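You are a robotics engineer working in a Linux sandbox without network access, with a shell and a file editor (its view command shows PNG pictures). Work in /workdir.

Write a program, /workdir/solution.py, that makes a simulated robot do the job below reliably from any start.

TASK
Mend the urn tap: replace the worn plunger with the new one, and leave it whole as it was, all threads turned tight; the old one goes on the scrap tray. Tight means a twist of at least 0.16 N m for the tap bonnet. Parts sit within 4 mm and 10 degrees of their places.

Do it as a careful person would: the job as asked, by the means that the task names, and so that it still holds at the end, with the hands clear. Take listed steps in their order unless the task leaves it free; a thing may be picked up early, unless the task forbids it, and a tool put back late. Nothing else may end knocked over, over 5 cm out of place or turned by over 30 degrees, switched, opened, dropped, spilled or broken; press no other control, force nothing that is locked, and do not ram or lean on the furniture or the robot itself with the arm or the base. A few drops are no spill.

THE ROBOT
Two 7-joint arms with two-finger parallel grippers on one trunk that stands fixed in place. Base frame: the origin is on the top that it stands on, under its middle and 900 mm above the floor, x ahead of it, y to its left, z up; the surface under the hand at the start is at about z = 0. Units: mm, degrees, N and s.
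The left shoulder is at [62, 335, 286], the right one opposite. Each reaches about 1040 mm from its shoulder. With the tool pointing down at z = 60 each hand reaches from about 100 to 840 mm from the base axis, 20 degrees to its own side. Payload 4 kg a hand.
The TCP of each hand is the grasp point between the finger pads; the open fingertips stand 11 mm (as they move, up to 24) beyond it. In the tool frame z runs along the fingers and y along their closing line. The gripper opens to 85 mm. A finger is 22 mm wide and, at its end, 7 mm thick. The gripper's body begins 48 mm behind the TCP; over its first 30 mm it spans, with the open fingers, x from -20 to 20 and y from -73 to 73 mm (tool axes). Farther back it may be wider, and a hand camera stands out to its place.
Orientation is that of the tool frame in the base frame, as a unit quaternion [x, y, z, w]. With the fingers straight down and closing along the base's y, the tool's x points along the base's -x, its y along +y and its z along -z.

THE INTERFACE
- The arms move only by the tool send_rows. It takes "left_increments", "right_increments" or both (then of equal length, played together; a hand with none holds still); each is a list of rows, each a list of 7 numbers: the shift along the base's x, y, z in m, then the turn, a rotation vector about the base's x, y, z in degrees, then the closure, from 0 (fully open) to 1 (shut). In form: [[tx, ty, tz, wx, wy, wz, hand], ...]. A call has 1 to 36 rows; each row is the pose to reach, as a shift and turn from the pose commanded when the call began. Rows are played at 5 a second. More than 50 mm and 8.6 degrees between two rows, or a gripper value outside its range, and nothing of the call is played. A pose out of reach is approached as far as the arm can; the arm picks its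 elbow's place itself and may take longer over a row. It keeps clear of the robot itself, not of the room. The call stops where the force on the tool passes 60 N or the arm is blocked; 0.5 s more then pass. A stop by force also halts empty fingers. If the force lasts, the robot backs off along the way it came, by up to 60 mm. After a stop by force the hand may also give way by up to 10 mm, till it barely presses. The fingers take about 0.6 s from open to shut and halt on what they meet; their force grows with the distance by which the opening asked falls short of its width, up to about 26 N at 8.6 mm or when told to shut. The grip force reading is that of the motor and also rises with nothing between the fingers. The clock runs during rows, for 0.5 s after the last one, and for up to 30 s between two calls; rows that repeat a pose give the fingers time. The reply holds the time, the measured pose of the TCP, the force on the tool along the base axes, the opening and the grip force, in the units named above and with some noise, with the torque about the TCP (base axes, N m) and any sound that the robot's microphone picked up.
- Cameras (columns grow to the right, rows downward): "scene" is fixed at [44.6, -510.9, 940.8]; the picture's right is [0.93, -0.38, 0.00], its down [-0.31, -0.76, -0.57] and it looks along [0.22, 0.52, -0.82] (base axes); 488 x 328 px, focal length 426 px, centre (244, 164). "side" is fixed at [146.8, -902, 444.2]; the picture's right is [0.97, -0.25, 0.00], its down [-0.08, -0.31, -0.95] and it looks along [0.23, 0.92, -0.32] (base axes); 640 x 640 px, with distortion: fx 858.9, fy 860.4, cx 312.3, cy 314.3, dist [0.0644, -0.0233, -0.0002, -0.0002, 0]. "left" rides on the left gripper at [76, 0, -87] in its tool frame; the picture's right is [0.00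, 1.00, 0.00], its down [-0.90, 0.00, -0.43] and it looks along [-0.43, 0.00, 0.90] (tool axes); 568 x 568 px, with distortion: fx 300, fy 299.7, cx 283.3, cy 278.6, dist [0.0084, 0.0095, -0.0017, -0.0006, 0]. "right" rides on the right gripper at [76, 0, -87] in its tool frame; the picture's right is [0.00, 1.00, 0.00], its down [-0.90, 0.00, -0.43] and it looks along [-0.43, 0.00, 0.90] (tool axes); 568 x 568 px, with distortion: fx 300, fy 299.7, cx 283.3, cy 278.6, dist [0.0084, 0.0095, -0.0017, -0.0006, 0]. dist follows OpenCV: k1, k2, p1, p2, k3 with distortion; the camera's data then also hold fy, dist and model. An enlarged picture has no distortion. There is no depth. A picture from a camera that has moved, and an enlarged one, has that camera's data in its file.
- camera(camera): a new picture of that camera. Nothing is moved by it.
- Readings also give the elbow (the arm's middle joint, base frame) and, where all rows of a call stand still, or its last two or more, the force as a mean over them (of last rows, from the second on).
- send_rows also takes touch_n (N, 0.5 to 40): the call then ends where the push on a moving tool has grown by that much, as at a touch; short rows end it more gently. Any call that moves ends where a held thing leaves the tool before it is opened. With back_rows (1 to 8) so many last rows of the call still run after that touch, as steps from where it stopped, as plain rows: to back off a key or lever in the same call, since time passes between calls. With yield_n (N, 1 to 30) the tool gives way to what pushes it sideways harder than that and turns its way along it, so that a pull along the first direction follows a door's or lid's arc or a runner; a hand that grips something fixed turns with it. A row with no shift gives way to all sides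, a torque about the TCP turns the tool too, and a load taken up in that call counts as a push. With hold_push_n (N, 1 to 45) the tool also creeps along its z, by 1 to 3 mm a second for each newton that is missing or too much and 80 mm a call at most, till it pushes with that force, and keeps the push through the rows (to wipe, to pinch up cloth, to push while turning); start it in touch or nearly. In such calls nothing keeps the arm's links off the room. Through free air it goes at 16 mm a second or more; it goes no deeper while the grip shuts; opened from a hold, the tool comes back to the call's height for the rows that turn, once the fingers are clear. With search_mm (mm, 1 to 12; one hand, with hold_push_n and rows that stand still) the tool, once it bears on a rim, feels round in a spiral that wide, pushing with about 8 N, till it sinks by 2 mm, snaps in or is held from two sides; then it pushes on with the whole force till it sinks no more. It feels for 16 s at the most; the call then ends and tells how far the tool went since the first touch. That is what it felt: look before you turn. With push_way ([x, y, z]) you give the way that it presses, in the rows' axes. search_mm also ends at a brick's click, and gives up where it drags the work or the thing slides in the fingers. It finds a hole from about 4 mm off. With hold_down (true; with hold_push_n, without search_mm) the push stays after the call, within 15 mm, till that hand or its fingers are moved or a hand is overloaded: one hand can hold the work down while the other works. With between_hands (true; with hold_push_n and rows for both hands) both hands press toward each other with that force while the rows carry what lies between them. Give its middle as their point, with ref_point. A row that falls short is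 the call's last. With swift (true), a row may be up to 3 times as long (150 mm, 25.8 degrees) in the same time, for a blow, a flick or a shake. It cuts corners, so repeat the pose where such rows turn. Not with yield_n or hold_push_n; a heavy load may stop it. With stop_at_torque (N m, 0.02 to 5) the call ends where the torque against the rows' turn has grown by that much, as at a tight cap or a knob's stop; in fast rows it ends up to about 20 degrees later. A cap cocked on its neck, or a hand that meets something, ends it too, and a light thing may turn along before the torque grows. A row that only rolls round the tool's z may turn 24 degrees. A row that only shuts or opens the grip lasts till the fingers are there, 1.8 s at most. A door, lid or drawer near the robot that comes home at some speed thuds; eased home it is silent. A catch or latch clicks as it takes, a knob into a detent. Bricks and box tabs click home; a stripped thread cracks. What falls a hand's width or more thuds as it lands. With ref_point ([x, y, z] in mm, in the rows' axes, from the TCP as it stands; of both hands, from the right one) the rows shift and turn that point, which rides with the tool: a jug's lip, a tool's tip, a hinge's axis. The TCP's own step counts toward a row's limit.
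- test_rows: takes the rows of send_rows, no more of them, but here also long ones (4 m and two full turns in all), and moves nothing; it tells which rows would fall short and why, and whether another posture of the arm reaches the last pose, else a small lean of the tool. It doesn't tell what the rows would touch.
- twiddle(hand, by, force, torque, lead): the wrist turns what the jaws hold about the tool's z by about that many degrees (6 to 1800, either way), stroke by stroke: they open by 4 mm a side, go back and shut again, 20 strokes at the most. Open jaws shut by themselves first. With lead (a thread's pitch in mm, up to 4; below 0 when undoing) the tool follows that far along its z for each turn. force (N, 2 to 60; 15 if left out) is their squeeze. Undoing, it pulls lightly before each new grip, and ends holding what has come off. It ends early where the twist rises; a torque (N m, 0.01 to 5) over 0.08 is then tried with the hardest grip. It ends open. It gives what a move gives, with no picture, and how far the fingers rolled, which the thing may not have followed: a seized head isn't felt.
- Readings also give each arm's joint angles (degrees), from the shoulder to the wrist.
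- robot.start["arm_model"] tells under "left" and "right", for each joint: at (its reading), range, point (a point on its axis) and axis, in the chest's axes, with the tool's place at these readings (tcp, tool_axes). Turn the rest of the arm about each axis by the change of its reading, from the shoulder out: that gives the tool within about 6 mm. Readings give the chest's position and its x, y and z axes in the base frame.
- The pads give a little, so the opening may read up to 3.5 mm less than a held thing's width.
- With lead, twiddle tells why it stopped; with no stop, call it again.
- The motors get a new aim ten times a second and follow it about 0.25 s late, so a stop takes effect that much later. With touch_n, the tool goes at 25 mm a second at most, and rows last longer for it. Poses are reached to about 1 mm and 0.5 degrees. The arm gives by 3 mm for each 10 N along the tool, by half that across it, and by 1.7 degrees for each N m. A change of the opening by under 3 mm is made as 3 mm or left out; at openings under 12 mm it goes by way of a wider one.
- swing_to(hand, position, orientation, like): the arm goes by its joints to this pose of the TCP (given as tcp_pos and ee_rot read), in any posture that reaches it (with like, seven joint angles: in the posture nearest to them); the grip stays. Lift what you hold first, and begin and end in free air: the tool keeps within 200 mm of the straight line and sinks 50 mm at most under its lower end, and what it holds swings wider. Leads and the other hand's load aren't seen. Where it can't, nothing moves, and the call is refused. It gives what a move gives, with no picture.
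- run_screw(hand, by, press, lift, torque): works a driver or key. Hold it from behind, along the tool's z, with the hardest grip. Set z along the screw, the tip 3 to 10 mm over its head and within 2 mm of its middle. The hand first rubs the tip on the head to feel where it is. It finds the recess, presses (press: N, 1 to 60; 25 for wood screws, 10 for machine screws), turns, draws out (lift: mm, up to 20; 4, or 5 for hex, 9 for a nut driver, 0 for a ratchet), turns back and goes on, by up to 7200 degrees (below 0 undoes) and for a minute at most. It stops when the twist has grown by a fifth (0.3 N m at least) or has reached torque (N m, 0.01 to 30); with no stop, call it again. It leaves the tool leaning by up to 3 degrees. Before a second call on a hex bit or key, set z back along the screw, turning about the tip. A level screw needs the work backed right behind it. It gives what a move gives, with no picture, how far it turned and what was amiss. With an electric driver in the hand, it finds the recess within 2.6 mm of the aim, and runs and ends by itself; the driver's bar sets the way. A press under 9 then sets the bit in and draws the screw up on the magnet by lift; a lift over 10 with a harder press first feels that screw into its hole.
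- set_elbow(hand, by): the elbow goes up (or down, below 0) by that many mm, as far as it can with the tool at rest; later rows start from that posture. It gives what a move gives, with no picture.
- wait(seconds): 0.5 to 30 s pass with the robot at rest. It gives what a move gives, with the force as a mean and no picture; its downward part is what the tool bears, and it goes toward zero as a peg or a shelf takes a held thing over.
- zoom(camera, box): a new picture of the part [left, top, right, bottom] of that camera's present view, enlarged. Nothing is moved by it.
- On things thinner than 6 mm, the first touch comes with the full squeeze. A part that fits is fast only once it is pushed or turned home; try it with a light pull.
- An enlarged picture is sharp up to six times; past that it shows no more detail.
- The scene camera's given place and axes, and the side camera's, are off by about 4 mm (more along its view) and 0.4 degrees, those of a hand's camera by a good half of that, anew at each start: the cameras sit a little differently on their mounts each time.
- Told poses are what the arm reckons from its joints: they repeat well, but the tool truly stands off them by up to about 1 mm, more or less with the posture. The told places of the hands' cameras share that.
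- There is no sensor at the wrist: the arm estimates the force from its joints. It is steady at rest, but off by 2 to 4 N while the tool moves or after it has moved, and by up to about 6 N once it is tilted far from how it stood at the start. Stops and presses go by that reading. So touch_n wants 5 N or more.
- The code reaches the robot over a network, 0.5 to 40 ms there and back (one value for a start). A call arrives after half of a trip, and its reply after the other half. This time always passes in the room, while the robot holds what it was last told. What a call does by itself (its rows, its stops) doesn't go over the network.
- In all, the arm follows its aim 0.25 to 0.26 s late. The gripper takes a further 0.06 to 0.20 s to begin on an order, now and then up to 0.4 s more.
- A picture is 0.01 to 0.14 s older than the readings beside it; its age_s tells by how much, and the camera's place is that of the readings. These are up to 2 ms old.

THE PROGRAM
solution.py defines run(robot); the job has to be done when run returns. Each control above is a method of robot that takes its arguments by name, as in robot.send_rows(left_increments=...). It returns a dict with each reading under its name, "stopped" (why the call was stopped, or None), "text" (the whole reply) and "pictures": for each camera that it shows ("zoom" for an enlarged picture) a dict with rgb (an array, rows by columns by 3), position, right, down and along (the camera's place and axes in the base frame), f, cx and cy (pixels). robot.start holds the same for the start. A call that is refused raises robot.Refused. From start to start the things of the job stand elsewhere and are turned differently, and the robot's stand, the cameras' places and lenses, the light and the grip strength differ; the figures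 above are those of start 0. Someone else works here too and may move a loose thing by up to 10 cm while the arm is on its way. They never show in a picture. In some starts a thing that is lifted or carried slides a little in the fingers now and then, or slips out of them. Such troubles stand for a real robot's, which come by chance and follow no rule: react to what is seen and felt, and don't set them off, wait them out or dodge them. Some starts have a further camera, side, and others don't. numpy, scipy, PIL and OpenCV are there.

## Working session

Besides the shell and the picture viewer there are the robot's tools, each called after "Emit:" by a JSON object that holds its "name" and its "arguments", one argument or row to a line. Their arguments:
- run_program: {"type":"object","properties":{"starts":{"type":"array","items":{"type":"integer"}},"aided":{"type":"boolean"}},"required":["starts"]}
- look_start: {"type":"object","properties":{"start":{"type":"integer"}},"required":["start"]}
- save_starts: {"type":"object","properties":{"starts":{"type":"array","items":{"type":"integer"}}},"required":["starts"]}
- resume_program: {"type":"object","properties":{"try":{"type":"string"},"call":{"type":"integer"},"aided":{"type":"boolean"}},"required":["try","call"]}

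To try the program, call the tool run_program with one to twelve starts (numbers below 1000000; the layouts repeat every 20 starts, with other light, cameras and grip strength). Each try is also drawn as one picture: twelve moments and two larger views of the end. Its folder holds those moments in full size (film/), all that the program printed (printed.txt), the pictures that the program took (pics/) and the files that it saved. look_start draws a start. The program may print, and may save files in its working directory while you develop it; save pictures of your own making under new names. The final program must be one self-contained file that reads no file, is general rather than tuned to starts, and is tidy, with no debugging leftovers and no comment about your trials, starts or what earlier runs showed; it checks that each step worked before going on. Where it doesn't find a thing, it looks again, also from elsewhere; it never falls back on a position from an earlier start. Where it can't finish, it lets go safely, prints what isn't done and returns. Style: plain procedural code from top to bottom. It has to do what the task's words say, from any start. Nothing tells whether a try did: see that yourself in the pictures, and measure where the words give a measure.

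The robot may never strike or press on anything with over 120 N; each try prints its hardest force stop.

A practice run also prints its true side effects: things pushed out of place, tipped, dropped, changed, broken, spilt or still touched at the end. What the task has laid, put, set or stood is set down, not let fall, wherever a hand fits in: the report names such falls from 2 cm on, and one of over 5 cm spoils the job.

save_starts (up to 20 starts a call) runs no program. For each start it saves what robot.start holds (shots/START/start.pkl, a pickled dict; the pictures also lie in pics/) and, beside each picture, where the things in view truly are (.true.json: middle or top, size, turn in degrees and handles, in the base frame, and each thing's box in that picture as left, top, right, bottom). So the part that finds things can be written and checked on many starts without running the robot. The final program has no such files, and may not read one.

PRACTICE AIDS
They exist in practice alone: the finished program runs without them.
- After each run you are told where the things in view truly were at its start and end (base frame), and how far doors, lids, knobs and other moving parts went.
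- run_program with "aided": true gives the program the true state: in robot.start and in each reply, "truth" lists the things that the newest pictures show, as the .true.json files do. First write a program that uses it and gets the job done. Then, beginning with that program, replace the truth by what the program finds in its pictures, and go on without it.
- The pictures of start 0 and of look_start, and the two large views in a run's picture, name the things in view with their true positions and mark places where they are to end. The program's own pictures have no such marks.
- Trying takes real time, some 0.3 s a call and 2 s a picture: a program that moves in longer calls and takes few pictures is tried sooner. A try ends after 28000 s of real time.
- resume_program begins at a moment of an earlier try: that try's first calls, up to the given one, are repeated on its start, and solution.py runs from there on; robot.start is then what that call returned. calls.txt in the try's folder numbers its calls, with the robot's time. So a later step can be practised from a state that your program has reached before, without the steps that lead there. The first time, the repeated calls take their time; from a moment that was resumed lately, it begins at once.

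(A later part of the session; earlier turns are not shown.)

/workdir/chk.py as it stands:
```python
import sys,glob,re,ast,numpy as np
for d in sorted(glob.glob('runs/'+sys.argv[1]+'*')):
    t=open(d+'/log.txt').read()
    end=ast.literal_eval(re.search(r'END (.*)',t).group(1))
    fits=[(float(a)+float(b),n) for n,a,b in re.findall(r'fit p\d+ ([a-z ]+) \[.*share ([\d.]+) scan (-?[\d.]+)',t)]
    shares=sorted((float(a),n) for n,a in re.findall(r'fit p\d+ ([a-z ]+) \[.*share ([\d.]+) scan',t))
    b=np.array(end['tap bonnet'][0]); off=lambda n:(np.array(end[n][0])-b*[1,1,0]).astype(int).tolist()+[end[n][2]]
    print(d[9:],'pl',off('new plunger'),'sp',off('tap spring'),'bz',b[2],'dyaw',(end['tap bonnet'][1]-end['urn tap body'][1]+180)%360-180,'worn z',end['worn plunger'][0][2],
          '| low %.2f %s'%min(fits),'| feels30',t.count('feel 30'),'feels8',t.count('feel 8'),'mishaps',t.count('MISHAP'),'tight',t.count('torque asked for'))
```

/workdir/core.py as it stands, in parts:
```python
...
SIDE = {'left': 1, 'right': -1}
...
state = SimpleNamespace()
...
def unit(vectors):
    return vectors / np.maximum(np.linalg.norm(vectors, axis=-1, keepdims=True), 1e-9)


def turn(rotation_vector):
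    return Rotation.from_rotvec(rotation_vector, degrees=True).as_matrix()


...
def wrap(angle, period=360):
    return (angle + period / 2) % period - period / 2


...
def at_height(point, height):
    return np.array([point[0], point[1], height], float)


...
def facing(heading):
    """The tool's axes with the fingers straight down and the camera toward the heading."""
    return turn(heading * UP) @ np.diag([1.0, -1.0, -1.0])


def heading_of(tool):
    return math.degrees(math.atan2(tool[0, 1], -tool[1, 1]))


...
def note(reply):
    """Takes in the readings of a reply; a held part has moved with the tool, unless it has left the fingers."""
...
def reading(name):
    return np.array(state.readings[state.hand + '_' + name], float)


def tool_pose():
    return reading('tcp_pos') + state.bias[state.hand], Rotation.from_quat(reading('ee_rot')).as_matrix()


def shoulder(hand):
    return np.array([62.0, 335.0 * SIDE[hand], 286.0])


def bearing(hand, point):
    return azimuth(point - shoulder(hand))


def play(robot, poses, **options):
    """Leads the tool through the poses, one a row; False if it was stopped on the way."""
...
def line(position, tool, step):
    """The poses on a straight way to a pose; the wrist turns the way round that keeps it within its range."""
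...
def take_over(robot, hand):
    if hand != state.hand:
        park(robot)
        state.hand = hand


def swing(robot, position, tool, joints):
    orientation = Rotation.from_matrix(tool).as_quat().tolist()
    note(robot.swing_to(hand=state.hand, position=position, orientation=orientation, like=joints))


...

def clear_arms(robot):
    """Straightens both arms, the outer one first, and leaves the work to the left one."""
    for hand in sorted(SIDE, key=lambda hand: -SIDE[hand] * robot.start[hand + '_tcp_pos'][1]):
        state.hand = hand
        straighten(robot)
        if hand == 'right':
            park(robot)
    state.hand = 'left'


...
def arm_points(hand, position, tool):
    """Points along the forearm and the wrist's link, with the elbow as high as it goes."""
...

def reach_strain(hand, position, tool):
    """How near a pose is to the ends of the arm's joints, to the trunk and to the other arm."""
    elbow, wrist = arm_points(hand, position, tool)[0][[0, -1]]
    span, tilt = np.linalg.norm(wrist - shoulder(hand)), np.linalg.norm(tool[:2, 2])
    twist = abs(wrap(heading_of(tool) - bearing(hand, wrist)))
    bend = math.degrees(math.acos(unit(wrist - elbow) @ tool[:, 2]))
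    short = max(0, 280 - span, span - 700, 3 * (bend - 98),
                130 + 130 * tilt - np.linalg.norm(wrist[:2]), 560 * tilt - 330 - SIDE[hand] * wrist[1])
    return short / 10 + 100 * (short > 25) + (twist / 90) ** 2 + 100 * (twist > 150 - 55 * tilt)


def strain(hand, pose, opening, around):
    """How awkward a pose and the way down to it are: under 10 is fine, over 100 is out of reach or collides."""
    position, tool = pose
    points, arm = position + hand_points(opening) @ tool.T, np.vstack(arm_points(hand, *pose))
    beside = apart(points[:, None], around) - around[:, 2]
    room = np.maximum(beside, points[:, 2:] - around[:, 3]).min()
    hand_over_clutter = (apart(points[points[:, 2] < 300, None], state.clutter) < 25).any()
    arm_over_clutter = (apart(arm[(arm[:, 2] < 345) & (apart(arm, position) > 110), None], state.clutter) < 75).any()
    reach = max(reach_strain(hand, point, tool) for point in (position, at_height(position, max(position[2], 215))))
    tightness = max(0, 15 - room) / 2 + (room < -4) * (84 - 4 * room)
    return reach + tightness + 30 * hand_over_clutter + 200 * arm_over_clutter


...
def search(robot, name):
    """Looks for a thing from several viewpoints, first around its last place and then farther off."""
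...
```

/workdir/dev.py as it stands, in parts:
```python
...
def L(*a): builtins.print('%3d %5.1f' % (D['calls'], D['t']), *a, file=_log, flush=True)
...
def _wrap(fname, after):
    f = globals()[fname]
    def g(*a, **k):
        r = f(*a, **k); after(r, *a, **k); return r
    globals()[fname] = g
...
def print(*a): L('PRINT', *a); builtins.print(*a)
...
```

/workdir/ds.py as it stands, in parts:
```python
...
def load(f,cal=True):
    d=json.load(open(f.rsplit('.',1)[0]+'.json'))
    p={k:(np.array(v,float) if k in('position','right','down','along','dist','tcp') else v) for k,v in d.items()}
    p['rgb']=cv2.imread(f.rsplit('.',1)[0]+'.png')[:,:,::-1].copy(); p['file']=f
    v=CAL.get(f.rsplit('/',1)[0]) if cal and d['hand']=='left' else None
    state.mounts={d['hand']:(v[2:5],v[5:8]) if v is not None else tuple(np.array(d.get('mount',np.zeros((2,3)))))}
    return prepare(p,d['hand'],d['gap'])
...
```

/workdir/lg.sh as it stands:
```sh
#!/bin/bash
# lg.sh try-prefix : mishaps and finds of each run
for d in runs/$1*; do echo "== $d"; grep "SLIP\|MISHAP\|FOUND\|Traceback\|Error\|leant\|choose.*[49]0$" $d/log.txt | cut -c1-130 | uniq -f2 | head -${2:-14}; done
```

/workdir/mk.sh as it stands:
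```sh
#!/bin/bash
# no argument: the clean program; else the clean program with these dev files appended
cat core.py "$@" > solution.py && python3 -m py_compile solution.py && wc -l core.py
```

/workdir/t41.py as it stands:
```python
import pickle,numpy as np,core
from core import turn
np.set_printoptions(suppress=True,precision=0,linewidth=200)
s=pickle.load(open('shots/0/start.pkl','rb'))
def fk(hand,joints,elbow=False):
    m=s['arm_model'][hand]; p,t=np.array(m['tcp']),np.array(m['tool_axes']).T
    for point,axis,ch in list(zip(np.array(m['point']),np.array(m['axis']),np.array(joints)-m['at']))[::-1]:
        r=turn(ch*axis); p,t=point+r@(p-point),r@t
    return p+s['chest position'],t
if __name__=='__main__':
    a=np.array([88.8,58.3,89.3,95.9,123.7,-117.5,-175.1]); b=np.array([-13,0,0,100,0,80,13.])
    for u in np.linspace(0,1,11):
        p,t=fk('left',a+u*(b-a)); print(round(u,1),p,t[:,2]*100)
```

```bash
cd /workdir && python3 - <<'EOF'
s = open('core.py').read()
old = s[s.index('def swing(robot'):s.index('def clear_arms(robot):')]
new = '''def swing(robot, joints):
    """Takes the working arm by its joints to about these angles."""
    model = robot.start['arm_model'][state.hand]
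    position, tool = np.array(model['tcp']), np.array(model['tool_axes']).T
    for point, axis, change in zip(model['point'][::-1], model['axis'][::-1], np.subtract(joints, model['at'])[::-1]):
        rotation = turn(change * np.array(axis))
        position, tool = point + rotation @ (position - point), rotation @ tool
    note(robot.swing_to(hand=state.hand, position=(position + robot.start['chest position']).tolist(),
                        orientation=Rotation.from_matrix(tool).as_quat().tolist(), like=np.array(joints).tolist()))


def straighten(robot):
    """Brings the working arm from wherever it is into a plain posture at its side.

    A wrist that is bent over backward is turned over on the way, with the tool in line with the forearm.
    """
    side, (start, tool) = SIDE[state.hand], tool_pose()
    play(robot, line(at_height(start, max(start[2], 380)), tool, 35))
    play(robot, line(np.array([360, side * max(side * start[1], 250), 400]), tool, 35))
    joints = reading('joint angles')
    if joints[5] < 0:
        for stage in np.linspace(joints, [0, -25, 0, 125, joints[4], -10, joints[6]], 4)[1:]:
            swing(robot, stage)
        swing(robot, [0, -25, 0, 125, 0, 25, 0])
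    swing(robot, [-13 * side, -4, 0, 97, 0, 87, 13 * side])


'''
s = s.replace(old, new)
open('core.py', 'w').write(s)
EOF
python3 - <<'EOF'
import sys; sys.path.insert(0,'/workdir')
import os; os.chdir('/workdir')
from t41 import fk
print(fk('left',[-13,-4,0,97,0,87,13]), fk('right',[13,-4,0,97,0,87,-13]))
EOF
cat > dev_flip.py <<'EOF'

def _run(robot):
    vars(state).update(readings=dict(robot.start), hand='left', opening=0, held=None, hold=None, bias={h: np.zeros(3) for h in SIDE}, places={})
    builtins.print('arm_model' in robot.start)
    def show(tag): builtins.print(tag, state.hand, reading('tcp_pos').round(), reading('joint angles').round(), reading('finger_gap'))
    _wrap('swing', lambda r, *a: L('   swung', reading('tcp_pos').round(), reading('joint angles').round()))
    def attempt():
        try: straighten(robot); show('   OK')
        except robot.Refused as e: show('   REFUSED ' + str(e))
    attempt()
    for hand in ('left', 'right'):
        take_over(robot, hand); side = SIDE[hand]
        if hand == 'right': straighten(robot)
        for roll, spin, at in ((170, 60, (330, 100, 300)), (-170, -60, (400, 300, 300)), (150, -20, (280, 60, 330)), (-150, 100, (280, 60, 330))):
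            try:
                swing(robot, [0, -25, 0, 125, 0, 10, 0])
                swing(robot, [0, -25, 0, 125, roll, -20, -roll * .7])
                swing(robot, [0, -10, 0, 110, roll, -75, -roll * .7])
                play(robot, line(np.array(at) * [1, side, 1], facing(spin), 35))
            except robot.Refused as e: show('setup refused ' + str(e))
            show('FROM'); attempt()
EOF
./mk.sh dev.py dev_flip.py
```

```text
(array([338., 393., 380.]), array([[ 1.,  0.,  0.],
       [ 0., -1., -0.],
       [ 0.,  0., -1.]])) (array([ 337., -265.,  380.]), array([[ 1., -0.,  0.],
       [-0., -1., -0.],
       [ 0.,  0., -1.]]))
1244 core.py
```

Emit:
{"name": "resume_program", "arguments": {
  "try": "034_start307",
  "call": 190,
  "aided": true
}}

```text
start 307: the program ran to its end; ended at 576 s after 76 calls; force stops 0; side effects: none; picture: runs/038_start307/film.png
truly, at the start (base frame, mm): urn tap body middle [364.0, -88.0, 50.0], turned -129.0 degrees; new plunger middle [300.0, 116.0, 40.0], turned -97.0 degrees; tap bonnet middle [352.0, -79.0, 135.0], turned -129.0 degrees; scrap tray middle [251.0, -319.0, 15.0], turned 57.0 degrees; urn tap leaflet middle [628.0, 120.0, 133.0], turned -73.0 degrees; chopping board middle [650.0, -420.0, 7.0], turned 90.0 degrees; spares tray middle [302.0, 136.0, 9.0], turned -97.0 degrees
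truly, at the end (base frame, mm): urn tap body middle [363.0, -88.0, 50.0], turned -129.0 degrees; new plunger middle [301.0, 118.0, 40.0], turned -98.0 degrees; tap spring middle [352.0, -79.0, 105.0], turned -129.0 degrees; tap bonnet middle [403.0, 519.0, 21.0], turned 122.0 degrees; worn plunger middle [352.0, -79.0, 102.0], turned -129.0 degrees; scrap tray middle [251.0, -319.0, 15.0], turned 57.0 degrees
True
   REFUSED it found no way there; nothing moved left [483. 313. 510.] [  -3.  -25.   -2.  125.  155.  -11. -168.] 40.7
setup refused it found no way there; nothing moved left [483. 313. 510.] [  -3.  -25.   -2.  125.  155.  -11. -168.] 40.7
FROM left [483. 313. 510.] [  -3.  -25.   -2.  125.  155.  -11. -168.] 40.7
   REFUSED it found no way there; nothing moved left [487. 284. 531.] [   1.  -25.    0.  125.  124.   -9. -136.] 40.7
setup refused it found no way there; nothing moved left [487. 284. 531.] [   1.  -25.    0.  125.  124.   -9. -136.] 40.7
FROM left [487. 284. 531.] [   1.  -25.    0.  125.  124.   -9. -136.] 40.7
   REFUSED it found no way there; nothing moved left [400. 284. 443.] [  14.  -38.    3.  145.  128.    4. -140.] 40.7
setup refused it found no way there; nothing moved left [482. 329. 506.] [  0. -25.   0. 125.   2.  10.  -2.] 40.7
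FROM left [482. 329. 506.] [  0. -25.   0. 125.   2.  10.  -2.] 40.7
   OK left [337. 393. 380.] [-8. -4.  4. 97.  0. 87. 12.] 40.7
setup refused it found no way there; nothing moved left [482. 328. 508.] [ -1. -25.  -1. 125.  -3.  10.   3.] 40.7
FROM left [482. 328. 508.] [ -1. -25.  -1. 125.  -3.  10.   3.] 40.7
   OK left [337. 393. 380.] [-8. -4.  4. 97.  0. 87. 12.] 40.7
FROM right [331. -99. 300.] [ -84.  -42.  -76.   98.  140.  -94. -110.] 0.0
   OK right [ 337. -264.  380.] [  8.  -4.  -5.  97.  -0.  87. -13.] 0.0
FROM right [ 399. -301.  300.] [ 120.  -37.   77.  104. -144.  -86.   71.] 0.0
   OK right [ 337. -264.  380.] [ 10.  -4.  -3.  97.  -0.  87. -13.] 0.0
FROM right [282. -64. 331.] [ -84.  -60.  -52.   96.  129. -118. -176.] 0.0
   OK right [ 336. -265.  379.] [ 10.  -4.  -3.  97.  -0.  87. -13.] 0.0
FROM right [279. -61. 330.] [ 173.  -47.   67.   98. -137. -101.  175.] 0.0
   OK right [ 337. -264.  380.] [ 10.  -4.  -3.  97.  -0.  87. -13.] 0.0
```

```bash
cd /workdir && cat > dev_flip.py <<'EOF'

def _run(robot):
    vars(state).update(readings=dict(robot.start), hand='left', opening=0, held=None, hold=None, bias={h: np.zeros(3) for h in SIDE}, places={})
    def show(tag): builtins.print(tag, reading('tcp_pos').round(), reading('joint angles').round(), reading('finger_gap'))
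    def sw(*wrist):
        try: swing(robot, [0, -25, 0, 125, *wrist]); show('ok %s' % (wrist,))
        except robot.Refused as e: builtins.print('   refused', wrist, str(e)[:30])
    try: straighten(robot)
    except robot.Refused as e: show('REFUSED')
    for w in ((0, 25, 0), (0, 10, 0), (155, 10, -168), (155, 20, -168), (110, 20, -110), (60, 20, -60), (0, 20, 0), (155, 20, -168), (0, 20, 0), (0, -20, 0), (0, 20, 0), (170, -20, -119), (0, 25, 0)):
        sw(*w)
EOF
./mk.sh dev.py dev_flip.py
```

```text
1244 core.py
```

Emit:
{"name": "resume_program", "arguments": {
  "try": "034_start307",
  "call": 190,
  "aided": true
}}

```text
start 307: the program ran to its end; ended at 396 s after 19 calls; force stops 0; side effects: ut bonnet is still touched; picture: runs/039_start307/film.png
truly, at the start (base frame, mm): urn tap body middle [364.0, -88.0, 50.0], turned -129.0 degrees; new plunger middle [300.0, 116.0, 40.0], turned -97.0 degrees; tap bonnet middle [352.0, -79.0, 135.0], turned -129.0 degrees; scrap tray middle [251.0, -319.0, 15.0], turned 57.0 degrees; urn tap leaflet middle [628.0, 120.0, 133.0], turned -73.0 degrees; chopping board middle [650.0, -420.0, 7.0], turned 90.0 degrees; spares tray middle [302.0, 136.0, 9.0], turned -97.0 degrees
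truly, at the end (base frame, mm): urn tap body middle [363.0, -88.0, 50.0], turned -129.0 degrees; new plunger middle [301.0, 118.0, 40.0], turned -98.0 degrees; tap spring middle [352.0, -79.0, 105.0], turned -129.0 degrees; tap bonnet middle [446.0, 328.0, 421.0], turned 86.0 degrees; worn plunger middle [352.0, -79.0, 102.0], turned -129.0 degrees; scrap tray middle [251.0, -319.0, 15.0], turned 57.0 degrees; urn tap leaflet middle [628.0, 120.0, 133.0], turned -73.0 degrees
REFUSED [483. 312. 510.] [  -4.  -25.   -2.  125.  153.  -11. -167.] 40.3
   refused (0, 25, 0) it found no way there; nothing
   refused (0, 10, 0) it found no way there; nothing
ok (155, 10, -168) [501. 352. 608.] [   4.  -25.    2.  125.  143.   11. -156.] 40.3
ok (155, 20, -168) [494. 374. 657.] [  12.  -26.    6.  125.  142.   24. -153.] 40.3
ok (110, 20, -110) [484. 428. 598.] [   3.  -25.    1.  125.  108.   22. -108.] 40.3
ok (60, 20, -60) [469. 420. 510.] [ -1. -25.  -1. 125.  59.  20. -59.] 40.3
ok (0, 20, 0) [460. 328. 458.] [  0. -25.   0. 125.   2.  20.  -2.] 40.3
ok (155, 20, -168) [495. 374. 656.] [   5.  -25.    2.  125.  148.   21. -160.] 40.3
ok (0, 20, 0) [460. 329. 458.] [  0. -25.  -0. 125.   1.  20.  -1.] 40.3
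ok (0, -20, 0) [496. 328. 666.] [ -1. -25.  -1. 125.   1. -20.  -1.] 40.3
ok (0, 20, 0) [460. 328. 458.] [  0. -25.   0. 125.   1.  20.  -1.] 40.3
   refused (170, -20, -119) it found no way there; nothing
ok (0, 25, 0) [446. 328. 436.] [  0. -25.   0. 125.   1.  24.  -1.] 40.3
```

```bash
cd /workdir && python3 - <<'EOF'
s = open('core.py').read()
old = s[s.index("        for stage in np.linspace(joints, [0, -25"):s.index('def clear_arms(robot):')]
new = '''        for stage in np.linspace(joints, [0, -25, 0, 125, joints[4], 20, joints[6]], 5)[1:]:
            swing(robot, stage)
        swing(robot, [0, -25, 0, 125, 0, 20, 0])
    swing(robot, [-13, -4, 0, 97, 0, 87, 13])


'''
s = s.replace(old, new)
old = s[s.index('def reach_strain('):s.index('def strain(')]
new = '''def reach_strain(hand, position, tool):
    """How near a pose is to the ends of the arm's joints, to a wrist bent backward, the trunk and the other arm."""
    elbow, wrist = arm_points(hand, position, tool)[0][[0, -1]]
    span, tilt = np.linalg.norm(wrist - shoulder(hand)), np.linalg.norm(tool[:2, 2])
    twist = abs(wrap(heading_of(tool) - bearing(hand, wrist)))
    bend = math.degrees(math.acos(unit(wrist - elbow) @ tool[:, 2]))
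    inward = unit(np.cross(np.cross(elbow - shoulder(hand), wrist - elbow), wrist - elbow)) @ tool[:, 2]
    short = max(0, 280 - span, span - 700, 3 * (bend - 98),
                130 + 130 * tilt - np.linalg.norm(wrist[:2]), 560 * tilt - 330 - SIDE[hand] * wrist[1])
    out_of_reach = short > 25 or twist > 150 - 55 * tilt
    return short / 10 + (twist / 90) ** 2 + 40 * max(0, 0.3 - inward) + 100 * out_of_reach


'''
s = s.replace(old, new)
open('core.py', 'w').write(s)
EOF
awk 'length>120' core.py
python3 - <<'EOF'
import sys,os; sys.path.insert(0,'/workdir'); os.chdir('/workdir')
import core,numpy as np
for h in ('left',):
  for p in ((200,0,50),(200,100,50),(250,200,50),(300,300,50),(160,60,140),(400,-100,140),(200,200,215)):
    p=np.array(p,float); print(p,[round(core.reach_strain(h,p,core.facing(a)),1) for a in (-60,0)])
EOF
sed -i 's/for roll, spin, at in/for roll, spin, at in/' dev_flip.py
cat > dev_flip.py <<'EOF'

def _run(robot):
    vars(state).update(readings=dict(robot.start), hand='left', opening=0, held=None, hold=None, bias={h: np.zeros(3) for h in SIDE}, places={})
    def show(tag): builtins.print(tag, state.hand, reading('tcp_pos').round(), reading('joint angles').round(), reading('finger_gap'))
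    _wrap('swing', lambda r, *a: L('   swung', reading('tcp_pos').round(), reading('joint angles').round()))
    def attempt():
        try: straighten(robot); show('   OK')
        except robot.Refused as e: show('   REFUSED ' + str(e))
    attempt()
    for hand in ('left', 'right'):
        take_over(robot, hand); side = SIDE[hand]
        if hand == 'right': straighten(robot)
        for roll, spin, at in ((170, 60, (330, 100, 300)), (-170, -60, (400, 300, 300)), (150, -20, (280, 60, 330)), (-150, 100, (280, 60, 330)))[:4 if side > 0 else 2]:
            try:
                swing(robot, [0, -25, 0, 125, 0, 20, 0])
                swing(robot, [0, -25, 0, 125, roll, 20, -roll * .7])
                swing(robot, [0, -25, 0, 125, roll, -20, -roll * .7])
                swing(robot, [0, -10, 0, 110, roll, -75, -roll * .7])
                play(robot, line(np.array(at) * [1, side, 1], facing(spin), 35))
            except robot.Refused as e: show('setup refused ' + str(e))
            show('FROM'); attempt()
EOF
./mk.sh dev.py dev_flip.py
```

```text
[200.   0.  50.] [np.float64(0.0), np.float64(0.6)]
[200. 100.  50.] [np.float64(1.3), np.float64(1.7)]
[250. 200.  50.] [np.float64(108.6), np.float64(108.7)]
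[300. 300.  50.] [np.float64(107.2), np.float64(106.9)]
[160.  60. 140.] [np.float64(0.0), np.float64(0.6)]
[ 400. -100.  140.] [np.float64(0.0), np.float64(0.3)]
[200. 200. 215.] [np.float64(0.0), np.float64(0.2)]
1246 core.py
```

Emit:
{"name": "resume_program", "arguments": {
  "try": "034_start307",
  "call": 190,
  "aided": true
}}

```text
start 307: the program ran to its end; ended at 571 s after 70 calls; force stops 0; side effects: ut bonnet is still touched; picture: runs/040_start307/film.png
truly, at the start (base frame, mm): urn tap body middle [364.0, -88.0, 50.0], turned -129.0 degrees; new plunger middle [300.0, 116.0, 40.0], turned -97.0 degrees; tap bonnet middle [352.0, -79.0, 135.0], turned -129.0 degrees; scrap tray middle [251.0, -319.0, 15.0], turned 57.0 degrees; urn tap leaflet middle [628.0, 120.0, 133.0], turned -73.0 degrees; chopping board middle [650.0, -420.0, 7.0], turned 90.0 degrees; spares tray middle [302.0, 136.0, 9.0], turned -97.0 degrees
truly, at the end (base frame, mm): urn tap body middle [363.0, -88.0, 50.0], turned -129.0 degrees; new plunger middle [301.0, 118.0, 40.0], turned -98.0 degrees; tap spring middle [352.0, -79.0, 105.0], turned -129.0 degrees; tap bonnet middle [281.0, 580.0, 368.0], turned 145.0 degrees; worn plunger middle [352.0, -79.0, 102.0], turned -129.0 degrees; scrap tray middle [251.0, -319.0, 15.0], turned 57.0 degrees
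   REFUSED it found no way there; nothing moved left [496. 361. 662.] [  16.  -26.    8.  125.  144.   24. -153.] 40.3
setup refused it found no way there; nothing moved left [496. 361. 662.] [  16.  -26.    8.  125.  144.   24. -153.] 40.3
FROM left [496. 361. 662.] [  16.  -26.    8.  125.  144.   24. -153.] 40.3
   OK left [338. 392. 380.] [-10.  -4.   3.  97.   0.  87.  13.] 40.3
FROM left [401. 300. 300.] [ 132.  -58.   60.  103. -130. -107.  169.] 40.3
   REFUSED it found no way there; nothing moved left [492. 261. 641.] [  -6.  -25.   -3.  125. -134.   22.  164.] 40.3
setup refused it found no way there; nothing moved left [492. 261. 641.] [  -6.  -25.   -3.  125. -134.   22.  164.] 40.3
FROM left [492. 261. 641.] [  -6.  -25.   -3.  125. -134.   22.  164.] 40.3
   OK left [338. 393. 379.] [-17.  -4.  -4.  97.  -0.  87.  13.] 40.3
FROM left [280.  59. 330.] [  16.    8.  -39.   95. -175.  -78.   23.] 40.3
   OK left [338. 393. 379.] [-9. -4.  4. 97.  0. 87. 13.] 40.3
FROM right [ 330. -100.  300.] [ -84.  -42.  -75.   98.  140.  -94. -110.] 0.0
   OK right [ 337. -392.  380.] [-9. -4.  4. 97.  0. 87. 13.] 0.0
FROM right [ 400. -300.  299.] [ 121.  -38.   78.  104. -144.  -87.   71.] 0.0
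   OK right [ 338. -393.  380.] [-9. -4.  4. 97.  0. 87. 13.] 0.0
```

```bash
cd /workdir && python3 - <<'EOF'
s = open('core.py').read()
old = s[s.index("    joints = reading('joint angles')\n    if joints[5] < 0:"):s.index('def clear_arms(robot):')]
new = '''    joints = reading('joint angles')
    if joints[5] < 0:
        unbent, unwound = [0, -25, 0, 125, joints[4], 20, joints[6]], [0, -25, 0, 125, 0, 20, 0]
        for stage in np.vstack([np.linspace(joints, unbent, 5)[1:], np.linspace(unbent, unwound, 5)[1:]]):
            swing(robot, stage)
    swing(robot, [-13, -4, 0, 97, 0, 87, 13])


'''
s = s.replace(old, new)
open('core.py', 'w').write(s)
EOF
./mk.sh dev.py dev_flip.py
```

```text
1246 core.py
```

Emit:
{"name": "resume_program", "arguments": {
  "try": "034_start307",
  "call": 190,
  "aided": true
}}

```text
start 307: the program ran to its end; ended at 682 s after 111 calls; force stops 0; side effects: ut bonnet is still touched; picture: runs/041_start307/film.png
truly, at the start (base frame, mm): urn tap body middle [364.0, -88.0, 50.0], turned -129.0 degrees; new plunger middle [300.0, 116.0, 40.0], turned -97.0 degrees; tap bonnet middle [352.0, -79.0, 135.0], turned -129.0 degrees; scrap tray middle [251.0, -319.0, 15.0], turned 57.0 degrees; urn tap leaflet middle [628.0, 120.0, 133.0], turned -73.0 degrees; chopping board middle [650.0, -420.0, 7.0], turned 90.0 degrees; spares tray middle [302.0, 136.0, 9.0], turned -97.0 degrees
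truly, at the end (base frame, mm): urn tap body middle [363.0, -88.0, 50.0], turned -129.0 degrees; new plunger middle [301.0, 118.0, 40.0], turned -98.0 degrees; tap spring middle [352.0, -79.0, 105.0], turned -129.0 degrees; tap bonnet middle [283.0, 583.0, 377.0], turned 146.0 degrees; worn plunger middle [352.0, -79.0, 102.0], turned -129.0 degrees; scrap tray middle [251.0, -319.0, 15.0], turned 57.0 degrees
   OK left [338. 393. 380.] [-9. -4.  4. 97.  0. 87. 12.] 40.3
FROM left [330. 136. 308.] [ -99.  -64.  -49.  102.  129. -118. -175.] 40.3
   OK left [338. 392. 380.] [-8. -4.  5. 97.  0. 87. 12.] 40.3
FROM left [400. 301. 299.] [ 132.  -58.   60.  104. -130. -107.  169.] 40.3
   OK left [337. 393. 379.] [-8. -4.  5. 97.  0. 87. 12.] 40.3
FROM left [281.  60. 330.] [ -69.  -28.  -86.   95.  152.  -87. -175.] 40.3
   OK left [337. 392. 380.] [-9. -4.  4. 97.  0. 87. 12.] 40.3
FROM left [279.  60. 330.] [  17.    8.  -39.   96. -175.  -78.   24.] 40.3
   OK left [338. 392. 380.] [-9. -4.  4. 97.  0. 87. 13.] 40.3
FROM right [ 330. -100.  300.] [ -84.  -42.  -75.   98.  140.  -94. -109.] 0.0
   OK right [ 337. -393.  379.] [-10.  -4.   3.  97.   0.  87.  13.] 0.0
FROM right [ 400. -300.  300.] [ 121.  -38.   77.  104. -144.  -87.   71.] 0.0
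   OK right [ 337. -392.  379.] [-10.  -4.   2.  97.   0.  87.  13.] 0.0
```

```bash
cd /workdir && cp core.py tmp/core_v8.py && ./mk.sh dev.py
```

```text
1246 core.py
```

Emit:
{"name": "run_program", "arguments": {
  "starts": [307,310,311,312,313,314,315,316,317,318,319],
  "aided": true
}}

```text
start 307: the program ran to its end; ended at 439 s after 275 calls; force stops 0; side effects: none; picture: runs/042_start307/film.png
truly, at the start (base frame, mm): urn tap body middle [364.0, -88.0, 50.0], turned -129.0 degrees; new plunger middle [300.0, 116.0, 40.0], turned -97.0 degrees; tap bonnet middle [352.0, -79.0, 135.0], turned -129.0 degrees; scrap tray middle [251.0, -319.0, 15.0], turned 57.0 degrees; urn tap leaflet middle [628.0, 120.0, 133.0], turned -73.0 degrees; chopping board middle [650.0, -420.0, 7.0], turned 90.0 degrees; spares tray middle [302.0, 136.0, 9.0], turned -97.0 degrees
truly, at the end (base frame, mm): urn tap body middle [364.0, -88.0, 50.0], turned -129.0 degrees; new plunger middle [352.0, -79.0, 102.0], turned -108.0 degrees; tap bonnet middle [352.0, -79.0, 135.0], turned -128.0 degrees; worn plunger middle [255.0, -316.0, 40.0], turned -144.0 degrees; scrap tray middle [252.0, -319.0, 15.0], turned 57.0 degrees

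start 310: the program ran to its end; ended at 504 s after 310 calls; force stops 0; side effects: none; picture: runs/042_start310/film.png
truly, at the start (base frame, mm): urn tap body middle [204.0, 79.0, 50.0], turned -19.0 degrees; new plunger middle [236.0, 223.0, 40.0], turned -81.0 degrees; tap bonnet middle [200.0, 65.0, 135.0], turned -19.0 degrees; scrap tray middle [264.0, -175.0, 15.0], turned -162.0 degrees; urn tap leaflet middle [486.0, 209.0, 133.0], turned -104.0 degrees; chopping board middle [550.0, -270.0, 7.0], turned 90.0 degrees; spares tray middle [233.0, 242.0, 9.0], turned -81.0 degrees
truly, at the end (base frame, mm): urn tap body middle [205.0, 79.0, 50.0], turned -19.0 degrees; new plunger middle [200.0, 64.0, 102.0], turned -82.0 degrees; tap spring middle [200.0, 64.0, 105.0], turned -149.0 degrees; tap bonnet middle [200.0, 65.0, 135.0], turned -19.0 degrees; worn plunger middle [259.0, -181.0, 40.0], turned -34.0 degrees; scrap tray middle [264.0, -175.0, 15.0], turned -162.0 degrees; tea towel middle [449.0, -630.0, 3.0], its own corners [[561.0, -720.0, 1.0], [562.0, -714.0, 3.0], [554.0, -715.0, 5.0], [551.0, -718.0, 6.0]], 26% lying open
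truly, parts that move: label drawer slides from 0 (shut) to 240 (open) mm: 0 at the start, 0 to 0 on the way, 0 at the end; scoop drawer slides from 0 (shut) to 240 (open) mm: 0 at the start, 0 to 0 on the way, 0 at the end
Trying again: the spring is not where it was

start 311: the program ran to its end; ended at 465 s after 283 calls; force stops 0; side effects: none; picture: runs/042_start311/film.png
truly, at the start (base frame, mm): urn tap body middle [290.0, 116.0, 50.0], turned -138.0 degrees; new plunger middle [203.0, 306.0, 40.0], turned -110.0 degrees; tap bonnet middle [280.0, 127.0, 135.0], turned -138.0 degrees; scrap tray middle [149.0, -88.0, 15.0], turned 173.0 degrees; urn tap leaflet middle [550.0, 265.0, 133.0], turned -101.0 degrees; spares tray middle [209.0, 324.0, 9.0], turned -110.0 degrees; chopping board middle [550.0, -220.0, 7.0], turned 90.0 degrees
truly, at the end (base frame, mm): urn tap body middle [290.0, 116.0, 50.0], turned -140.0 degrees; new plunger middle [280.0, 127.0, 102.0], turned -51.0 degrees; tap spring middle [282.0, 128.0, 105.0], turned 10.0 degrees; tap bonnet middle [280.0, 127.0, 135.0], turned -140.0 degrees; worn plunger middle [146.0, -88.0, 40.0], turned -169.0 degrees; scrap tray middle [149.0, -88.0, 15.0], turned 173.0 degrees; tea towel middle [449.0, -580.0, 3.0], its own corners [[561.0, -670.0, 1.0], [562.0, -664.0, 3.0], [554.0, -665.0, 5.0], [551.0, -668.0, 6.0]], 26% lying open
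truly, parts that move: label drawer slides from 0 (shut) to 240 (open) mm: 0 at the start, 0 to 0 on the way, 0 at the end; scoop drawer slides from 0 (shut) to 240 (open) mm: 0 at the start, 0 to 0 on the way, 0 at the end

start 312: the program ran to its end; ended at 520 s after 315 calls; force stops 0; side effects: none; picture: runs/042_start312/film.png
truly, at the start (base frame, mm): urn tap body middle [252.0, -16.0, 50.0], turned -149.0 degrees; new plunger middle [207.0, 190.0, 40.0], turned -114.0 degrees; tap bonnet middle [244.0, -3.0, 135.0], turned -149.0 degrees; scrap tray middle [208.0, -215.0, 15.0], turned -58.0 degrees; urn tap leaflet middle [513.0, 203.0, 133.0], turned -89.0 degrees; chopping board middle [600.0, -320.0, 7.0], turned 90.0 degrees; spares tray middle [215.0, 209.0, 9.0], turned -114.0 degrees
truly, at the end (base frame, mm): urn tap body middle [252.0, -16.0, 50.0], turned -149.0 degrees; new plunger middle [244.0, -3.0, 102.0], turned -129.0 degrees; tap bonnet middle [244.0, -3.0, 135.0], turned -149.0 degrees; worn plunger middle [210.0, -217.0, 40.0], turned -164.0 degrees; scrap tray middle [208.0, -215.0, 15.0], turned -58.0 degrees; tea towel middle [499.0, -680.0, 3.0], its own corners [[611.0, -770.0, 1.0], [612.0, -764.0, 3.0], [604.0, -765.0, 5.0], [601.0, -768.0, 6.0]], 26% lying open
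truly, parts that move: scoop drawer slides from 0 (shut) to 240 (open) mm: 0 at the start, 0 to 0 on the way, 0 at the end
Trying again: the spring is not where it was

start 313: the program ran to its end; ended at 451 s after 281 calls; force stops 0; side effects: none; picture: runs/042_start313/film.png
truly, at the start (base frame, mm): urn tap body middle [296.0, 64.0, 50.0], turned -90.0 degrees; new plunger middle [269.0, 247.0, 40.0], turned -97.0 degrees; tap bonnet middle [281.0, 64.0, 135.0], turned -90.0 degrees; scrap tray middle [255.0, -161.0, 15.0], turned -115.0 degrees; urn tap leaflet middle [592.0, 245.0, 133.0], turned -101.0 degrees; spares tray middle [272.0, 267.0, 9.0], turned -97.0 degrees
truly, at the end (base frame, mm): urn tap body middle [296.0, 64.0, 50.0], turned -90.0 degrees; new plunger middle [281.0, 64.0, 102.0], turned -113.0 degrees; tap spring middle [282.0, 63.0, 105.0], turned -76.0 degrees; tap bonnet middle [281.0, 64.0, 135.0], turned -90.0 degrees; worn plunger middle [251.0, -162.0, 40.0], turned -120.0 degrees; scrap tray middle [255.0, -161.0, 15.0], turned -115.0 degrees

start 314: the program ran to its end; ended at 478 s after 284 calls; force stops 0; side effects: none; picture: runs/042_start314/film.png
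truly, at the start (base frame, mm): urn tap body middle [177.0, 130.0, 50.0], turned -43.0 degrees; new plunger middle [219.0, 321.0, 40.0], turned -80.0 degrees; tap bonnet middle [166.0, 119.0, 135.0], turned -43.0 degrees; scrap tray middle [230.0, -158.0, 15.0], turned -152.0 degrees; urn tap leaflet middle [499.0, 281.0, 133.0], turned -96.0 degrees
truly, at the end (base frame, mm): urn tap body middle [177.0, 130.0, 50.0], turned -43.0 degrees; new plunger middle [166.0, 119.0, 102.0], turned -80.0 degrees; tap spring middle [166.0, 119.0, 105.0], turned -42.0 degrees; tap bonnet middle [166.0, 119.0, 135.0], turned -43.0 degrees; worn plunger middle [227.0, -160.0, 40.0], turned -59.0 degrees; scrap tray middle [230.0, -158.0, 15.0], turned -152.0 degrees; tea towel middle [449.0, -580.0, 3.0], its own corners [[561.0, -670.0, 1.0], [562.0, -664.0, 3.0], [554.0, -665.0, 5.0], [551.0, -668.0, 6.0]], 26% lying open

start 315: the program ran to its end; ended at 444 s after 277 calls; force stops 0; side effects: none; picture: runs/042_start315/film.png
truly, at the start (base frame, mm): urn tap body middle [300.0, -80.0, 50.0], turned -81.0 degrees; new plunger middle [235.0, 134.0, 40.0], turned -98.0 degrees; tap bonnet middle [285.0, -82.0, 135.0], turned -81.0 degrees; scrap tray middle [292.0, -319.0, 15.0], turned -38.0 degrees; urn tap leaflet middle [568.0, 78.0, 133.0], turned -83.0 degrees; spares tray middle [238.0, 153.0, 9.0], turned -98.0 degrees
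truly, at the end (base frame, mm): urn tap body middle [300.0, -80.0, 50.0], turned -81.0 degrees; new plunger middle [285.0, -82.0, 102.0], turned -128.0 degrees; tap bonnet middle [285.0, -82.0, 135.0], turned -78.0 degrees; worn plunger middle [297.0, -321.0, 40.0], turned -126.0 degrees; scrap tray middle [292.0, -319.0, 15.0], turned -38.0 degrees

start 316: the program ran to its end; ended at 449 s after 278 calls; force stops 0; side effects: none; picture: runs/042_start316/film.png
truly, at the start (base frame, mm): urn tap body middle [222.0, 27.0, 50.0], turned -122.0 degrees; new plunger middle [324.0, 179.0, 40.0], turned -93.0 degrees; tap bonnet middle [209.0, 35.0, 135.0], turned -122.0 degrees; scrap tray middle [367.0, -218.0, 15.0], turned 62.0 degrees; urn tap leaflet middle [531.0, 200.0, 133.0], turned -87.0 degrees; spares tray middle [325.0, 199.0, 9.0], turned -93.0 degrees
truly, at the end (base frame, mm): urn tap body middle [221.0, 27.0, 50.0], turned -125.0 degrees; new plunger middle [209.0, 35.0, 102.0], turned -80.0 degrees; tap bonnet middle [209.0, 36.0, 135.0], turned -131.0 degrees; worn plunger middle [367.0, -221.0, 40.0], turned 178.0 degrees; scrap tray middle [367.0, -218.0, 15.0], turned 62.0 degrees
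truly, parts that move: label drawer slides from 0 (shut) to 240 (open) mm: 0 at the start, 0 to 0 on the way, 0 at the end; scoop drawer slides from 0 (shut) to 240 (open) mm: 0 at the start, 0 to 0 on the way, 0 at the end

start 317: the program ran to its end; ended at 438 s after 278 calls; force stops 0; side effects: none; picture: runs/042_start317/film.png
truly, at the start (base frame, mm): urn tap body middle [220.0, 13.0, 50.0], turned -106.0 degrees; new plunger middle [305.0, 214.0, 40.0], turned -115.0 degrees; tap bonnet middle [206.0, 17.0, 135.0], turned -106.0 degrees; scrap tray middle [294.0, -209.0, 15.0], turned -131.0 degrees; urn tap leaflet middle [611.0, 238.0, 133.0], turned -85.0 degrees; spares tray middle [313.0, 233.0, 9.0], turned -115.0 degrees
truly, at the end (base frame, mm): urn tap body middle [220.0, 13.0, 50.0], turned -106.0 degrees; new plunger middle [206.0, 17.0, 102.0], turned -100.0 degrees; tap bonnet middle [206.0, 17.0, 135.0], turned -106.0 degrees; worn plunger middle [297.0, -214.0, 40.0], turned -151.0 degrees; scrap tray middle [294.0, -209.0, 15.0], turned -131.0 degrees

start 318: the program ran to its end; ended at 456 s after 286 calls; force stops 0; side effects: none; picture: runs/042_start318/film.png
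truly, at the start (base frame, mm): urn tap body middle [248.0, 30.0, 50.0], turned -80.0 degrees; new plunger middle [237.0, 190.0, 40.0], turned -82.0 degrees; tap bonnet middle [234.0, 28.0, 135.0], turned -80.0 degrees; scrap tray middle [140.0, -166.0, 15.0], turned -118.0 degrees; urn tap leaflet middle [514.0, 141.0, 133.0], turned -105.0 degrees; chopping board middle [550.0, -320.0, 7.0], turned 90.0 degrees; spares tray middle [234.0, 210.0, 9.0], turned -82.0 degrees
truly, at the end (base frame, mm): urn tap body middle [248.0, 30.0, 50.0], turned -80.0 degrees; new plunger middle [234.0, 28.0, 102.0], turned -101.0 degrees; tap spring middle [234.0, 27.0, 105.0], turned -81.0 degrees; tap bonnet middle [234.0, 28.0, 135.0], turned -75.0 degrees; worn plunger middle [139.0, -171.0, 40.0], turned -79.0 degrees; scrap tray middle [140.0, -166.0, 15.0], turned -118.0 degrees; tea towel middle [449.0, -680.0, 3.0], its own corners [[561.0, -771.0, 1.0], [562.0, -764.0, 3.0], [553.0, -766.0, 5.0], [551.0, -769.0, 6.0]], 26% lying open
truly, parts that move: scoop drawer slides from 0 (shut) to 240 (open) mm: 0 at the start, 0 to 0 on the way, 0 at the end

start 319: the program ran to its end; ended at 429 s after 272 calls; force stops 0; side effects: none; picture: runs/042_start319/film.png
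truly, at the start (base frame, mm): urn tap body middle [183.0, 3.0, 50.0], turned -119.0 degrees; new plunger middle [322.0, 159.0, 40.0], turned -97.0 degrees; tap bonnet middle [170.0, 11.0, 135.0], turned -119.0 degrees; scrap tray middle [333.0, -275.0, 15.0], turned -106.0 degrees; urn tap leaflet middle [661.0, 112.0, 133.0], turned -93.0 degrees; spares tray middle [324.0, 179.0, 9.0], turned -97.0 degrees; chopping board middle [650.0, -370.0, 7.0], turned 90.0 degrees
truly, at the end (base frame, mm): urn tap body middle [183.0, 3.0, 50.0], turned -120.0 degrees; new plunger middle [170.0, 11.0, 102.0], turned -143.0 degrees; tap spring middle [171.0, 11.0, 105.0], turned -117.0 degrees; tap bonnet middle [170.0, 11.0, 135.0], turned -120.0 degrees; worn plunger middle [331.0, -276.0, 40.0], turned -105.0 degrees; scrap tray middle [333.0, -275.0, 15.0], turned -106.0 degrees
truly, parts that move: label drawer slides from 0 (shut) to 240 (open) mm: 0 at the start, 0 to 0 on the way, 0 at the end; scoop drawer slides from 0 (shut) to 240 (open) mm: 0 at the start, 0 to 0 on the way, 0 at the end
```

```bash
cd /workdir && python3 chk.py 042 | cut -c1-170; ./lg.sh 042 | grep -v "^==" ; for s in 316 311; do echo == $s; grep "stop\|lever\|feel 8\|feel 30" runs/042_start$s/log.txt | cut -c1-260 | tail -9; done
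```

```text
start307 pl [0, 0, 102, 1] sp [1, -1, 105, 1] bz 135.0 dyaw 1.0 worn z 40.0 | low 1.05 worn plunger | feels30 1 feels8 2 mishaps 0 tight 1
start310 pl [0, -1, 102, 0] sp [0, -1, 105, 0] bz 135.0 dyaw 0.0 worn z 40.0 | low 0.05 spring | feels30 1 feels8 2 mishaps 1 tight 1
start311 pl [0, 0, 102, 0] sp [2, 1, 105, 0] bz 135.0 dyaw 0.0 worn z 40.0 | low 1.06 bonnet | feels30 1 feels8 2 mishaps 0 tight 1
start312 pl [0, 0, 102, 0] sp [2, -2, 105, 0] bz 135.0 dyaw 0.0 worn z 40.0 | low 0.02 spring | feels30 1 feels8 2 mishaps 1 tight 1
start313 pl [0, 0, 102, 0] sp [1, -1, 105, 0] bz 135.0 dyaw 0.0 worn z 40.0 | low 0.98 bonnet | feels30 1 feels8 2 mishaps 0 tight 1
start314 pl [0, 0, 102, 0] sp [0, 0, 105, 0] bz 135.0 dyaw 0.0 worn z 40.0 | low 1.00 new plunger | feels30 1 feels8 2 mishaps 0 tight 1
start315 pl [0, 0, 102, 0] sp [0, 0, 105, 0] bz 135.0 dyaw 3.0 worn z 40.0 | low 0.98 bonnet | feels30 1 feels8 2 mishaps 0 tight 1
start316 pl [0, -1, 102, 0] sp [1, 1, 105, 0] bz 135.0 dyaw -6.0 worn z 40.0 | low 0.97 worn plunger | feels30 1 feels8 2 mishaps 0 tight 1
start317 pl [0, 0, 102, 0] sp [-1, 1, 105, 0] bz 135.0 dyaw 0.0 worn z 40.0 | low 1.00 bonnet | feels30 1 feels8 2 mishaps 0 tight 1
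start318 pl [0, 0, 102, 0] sp [0, -1, 105, 0] bz 135.0 dyaw 5.0 worn z 40.0 | low 1.08 bonnet | feels30 1 feels8 2 mishaps 0 tight 1
start319 pl [0, 0, 102, 0] sp [1, 0, 105, 0] bz 135.0 dyaw 0.0 worn z 40.0 | low 1.05 worn plunger | feels30 1 feels8 2 mishaps 0 tight 1
201 316.2 !! MISHAP the spring is not where it was
214 339.2 FOUND spring [360.26 -67.38   0.  ] [0. 0. 1.] true-est [1.7 3.4 0. ] tilt 0 yaw -69.0
202 327.0 !! MISHAP the spring is not where it was
215 349.6 FOUND spring [178.28  53.8    0.  ] [0. 0. 1.] true-est [-1.3  3.2  0. ] tilt 0 yaw -138.0
== 316
147 241.2    stop send_rows [367.0, -220.4, 74.4] F [-0.4, 2.0, 2.7] g 9.5 stopped in row 11 (right hand): the force on the tool changed by as much as was asked; the commanded pose now lies on the row's li  
176 272.6   feel 30 False tcp [208.62  34.81 135.14] miss [0.25 0.02 4.31] F [-1.2 -1.3 11.6] [208.67  34.41  66.31]
184 283.2    stop send_rows [209.4, 36.8, 160.9] F [-1.0, 0.9, 5.6] g 0.0 stopped in row 16 (right hand): the force on the tool changed by as much as was asked; the commanded pose now lies on the row's li  
208 316.0    stop send_rows [209.7, 36.9, 127.6] F [0.1, 0.9, 2.3] g 19.3 stopped in row 8 (right hand): the force on the tool changed by as much as was asked; the commanded pose now lies on the row's lin  
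208 316.0   feel 8 True tcp [208.63  35.96 127.11] miss [0.2  1.24 7.64] F [0.1 0.9 2.3] [208.27  35.41  87.64]
216 323.7 lever 1136.8 true-est [ 1.5 -0.8  0. ] tilt 0 yaw -123.0
235 349.5    stop send_rows [208.9, 35.9, 148.7] F [-0.2, 1.9, 2.9] g 40.9 stopped in row 19 (right hand): the force on the tool changed by as much as was asked; the commanded pose now lies on the row's li  
235 349.5   feel 8 True tcp [207.85  34.77 148.06] miss [-0.14  0.04  8.39] F [-0.2  1.9  2.9] [208.11  34.49  97.89]
272 438.7    stop twiddle [208.4, 35.5, 140.4] F [-0.2, 1.4, 1.2] g 60.8 the twist at the wrist rose to the torque asked for  61.0
== 311
151 248.4    stop send_rows [146.3, -88.7, 73.5] F [-0.8, 2.6, 1.0] g 10.1 stopped in row 11 (left hand): the force on the tool changed by as much as was asked; the commanded pose now lies on the row's lin  
180 288.8   feel 30 False tcp [279.78 127.38 137.11] miss [ 0.27 -0.01  7.16] F [-0.4 -1.6 14. ] [279.26 127.01  69.16]
188 299.8    stop send_rows [282.0, 129.8, 161.4] F [0.9, -3.1, 3.6] g 0.0 stopped in row 20 (right hand): the force on the tool changed by as much as was asked; the commanded pose now lies on the row's li  
212 334.6    stop send_rows [281.6, 127.3, 127.8] F [-0.2, -1.1, 2.6] g 19.5 stopped in row 7 (right hand): the force on the tool changed by as much as was asked; the commanded pose now lies on the row's lin  
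212 334.6   feel 8 True tcp [280.57 126.88 127.5 ] miss [1.11 0.   7.93] F [-0.2 -1.1  2.6] [280.89 127.54  87.93]
220 341.7 lever 1004.3 true-est [0.6 0.1 0. ] tilt 0 yaw 105.0
240 375.7    stop send_rows [280.0, 126.8, 148.8] F [-0.3, 0.0, 2.0] g 41.2 stopped in row 20 (right hand): the force on the tool changed by as much as was asked; the commanded pose now lies on the row's li  
240 375.7   feel 8 True tcp [278.67 126.97 148.21] miss [-0.25  0.19  8.31] F [-0.3  0.   2. ] [278.8  126.82  97.81]
277 457.0    stop twiddle [279.1, 127.7, 140.1] F [1.4, -0.4, 0.0] g 61.5 the twist at the wrist rose to the torque asked for  60.0
```

```bash
cd /workdir && cat > t43.py <<'EOF'
import glob,re,ast,json,numpy as np
w=lambda a:(a+180)%360-180
out=[]
for d in sorted(glob.glob('runs/02[789]*')+glob.glob('runs/030*')+glob.glob('runs/034*')+glob.glob('runs/042*')):
    t=open(d+'/log.txt').read()
    if 'BROUGHT bonnet tap' not in t: continue
    end=ast.literal_eval(re.search(r'END (.*)',t).group(1))
    y0=float(re.search(r'lever .* yaw (\S+)',t)[1])
    i=t.rindex('feel 8 True'); seg=t[i:]
    m=re.search(r'fit p(\d+) bonnet.*tilt (\S+) yaw (\S+)',seg)
    seton=float(m[3]); j=json.load(open(d+'/p%s.json'%m[1]))
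    body=[x['yaw'] for x in j['truth'] if x['name']=='urn tap body']
    hand=re.findall(r'picked bonnet (\w+)',t)[-1]
    tw=re.findall(r'stop twiddle.*?asked for\s+(\S+)',t)
    z=float(re.search(r'\[([^\[\]]*)\]\s*$',seg.splitlines()[0])[1].split()[2])
    out.append((w(end['tap bonnet'][1]-end['urn tap body'][1]),d[5:],hand,'seton',w(seton-y0),'tilt',m[2],'body@set',[w(b-y0) for b in body],'bodyend',w(end['urn tap body'][1]-y0),'tw',tw,'z',z))
out.sort()
for o in out[:7]+out[len(out)//2-2:len(out)//2+2]+out[-8:]: print(*o)
a=np.array([o[0] for o in out]); print(len(a),a.mean(),a.std(),np.unique(a,return_counts=True))
EOF
python3 t43.py
```

```text
-6.0 042_start316 right seton -8.0 tilt 0 body@set [0.0] bodyend -3.0 tw ['61.0'] z 97.89
-4.0 034_start306 right seton -5.0 tilt 0 body@set [0.0] bodyend 0.0 tw ['41.0'] z 97.19
-3.0 029_start238 right seton -4.0 tilt 0 body@set [0.0] bodyend 0.0 tw ['42.0'] z 98.22
-2.0 027_start203 left seton -1.0 tilt 0 body@set [0.0] bodyend 0.0 tw ['42.0'] z 98.35
-2.0 028_start216 left seton -1.0 tilt 0 body@set [0.0] bodyend 0.0 tw ['41.0'] z 97.35
-2.0 030_start1003 left seton -1.0 tilt 0 body@set [0.0] bodyend 0.0 tw ['42.0'] z 97.76
-2.0 034_start309 right seton 0.0 tilt 0 body@set [0.0] bodyend 0.0 tw ['70.0'] z 98.01
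0.0 034_start303 left seton -1.0 tilt 0 body@set [0.0] bodyend 0.0 tw ['41.0'] z 98.02
0.0 042_start310 left seton 0.0 tilt 0 body@set [0.0] bodyend 0.0 tw ['41.0'] z 97.58
0.0 042_start311 right seton 1.0 tilt 0 body@set [0.0] bodyend -2.0 tw ['60.0'] z 97.81
0.0 042_start312 left seton 1.0 tilt 0 body@set [0.0] bodyend 0.0 tw ['42.0'] z 98.4
3.0 030_start1004 right seton 1.0 tilt 0 body@set [0.0] bodyend 0.0 tw ['41.0'] z 97.93
3.0 030_start1007 left seton 0.0 tilt 0 body@set [0.0] bodyend 0.0 tw ['41.0'] z 98.66
3.0 030_start1011 right seton 0.0 tilt 0 body@set [0.0] bodyend 0.0 tw ['41.0'] z 97.61
3.0 042_start315 right seton 1.0 tilt 0 body@set [1.0] bodyend 0.0 tw ['41.0'] z 98.13
4.0 027_start200 left seton 1.0 tilt 0 body@set [0.0] bodyend 0.0 tw ['42.0'] z 98.16
5.0 028_start219 right seton 3.0 tilt 0 body@set [-1.0] bodyend -1.0 tw ['61.0'] z 98.24
5.0 042_start318 right seton 4.0 tilt 0 body@set [0.0] bodyend 0.0 tw ['41.0'] z 97.66
7.0 028_start214 right seton 5.0 tilt 0 body@set [0.0] bodyend 0.0 tw ['60.0'] z 97.54
58 0.46551724137931033 2.1026708569011356 (array([-6., -4., -3., -2., -1.,  0.,  1.,  2.,  3.,  4.,  5.,  7.]), array([ 1,  1,  1,  4,  6, 22, 10,  4,  5,  1,  2,  1]))
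```

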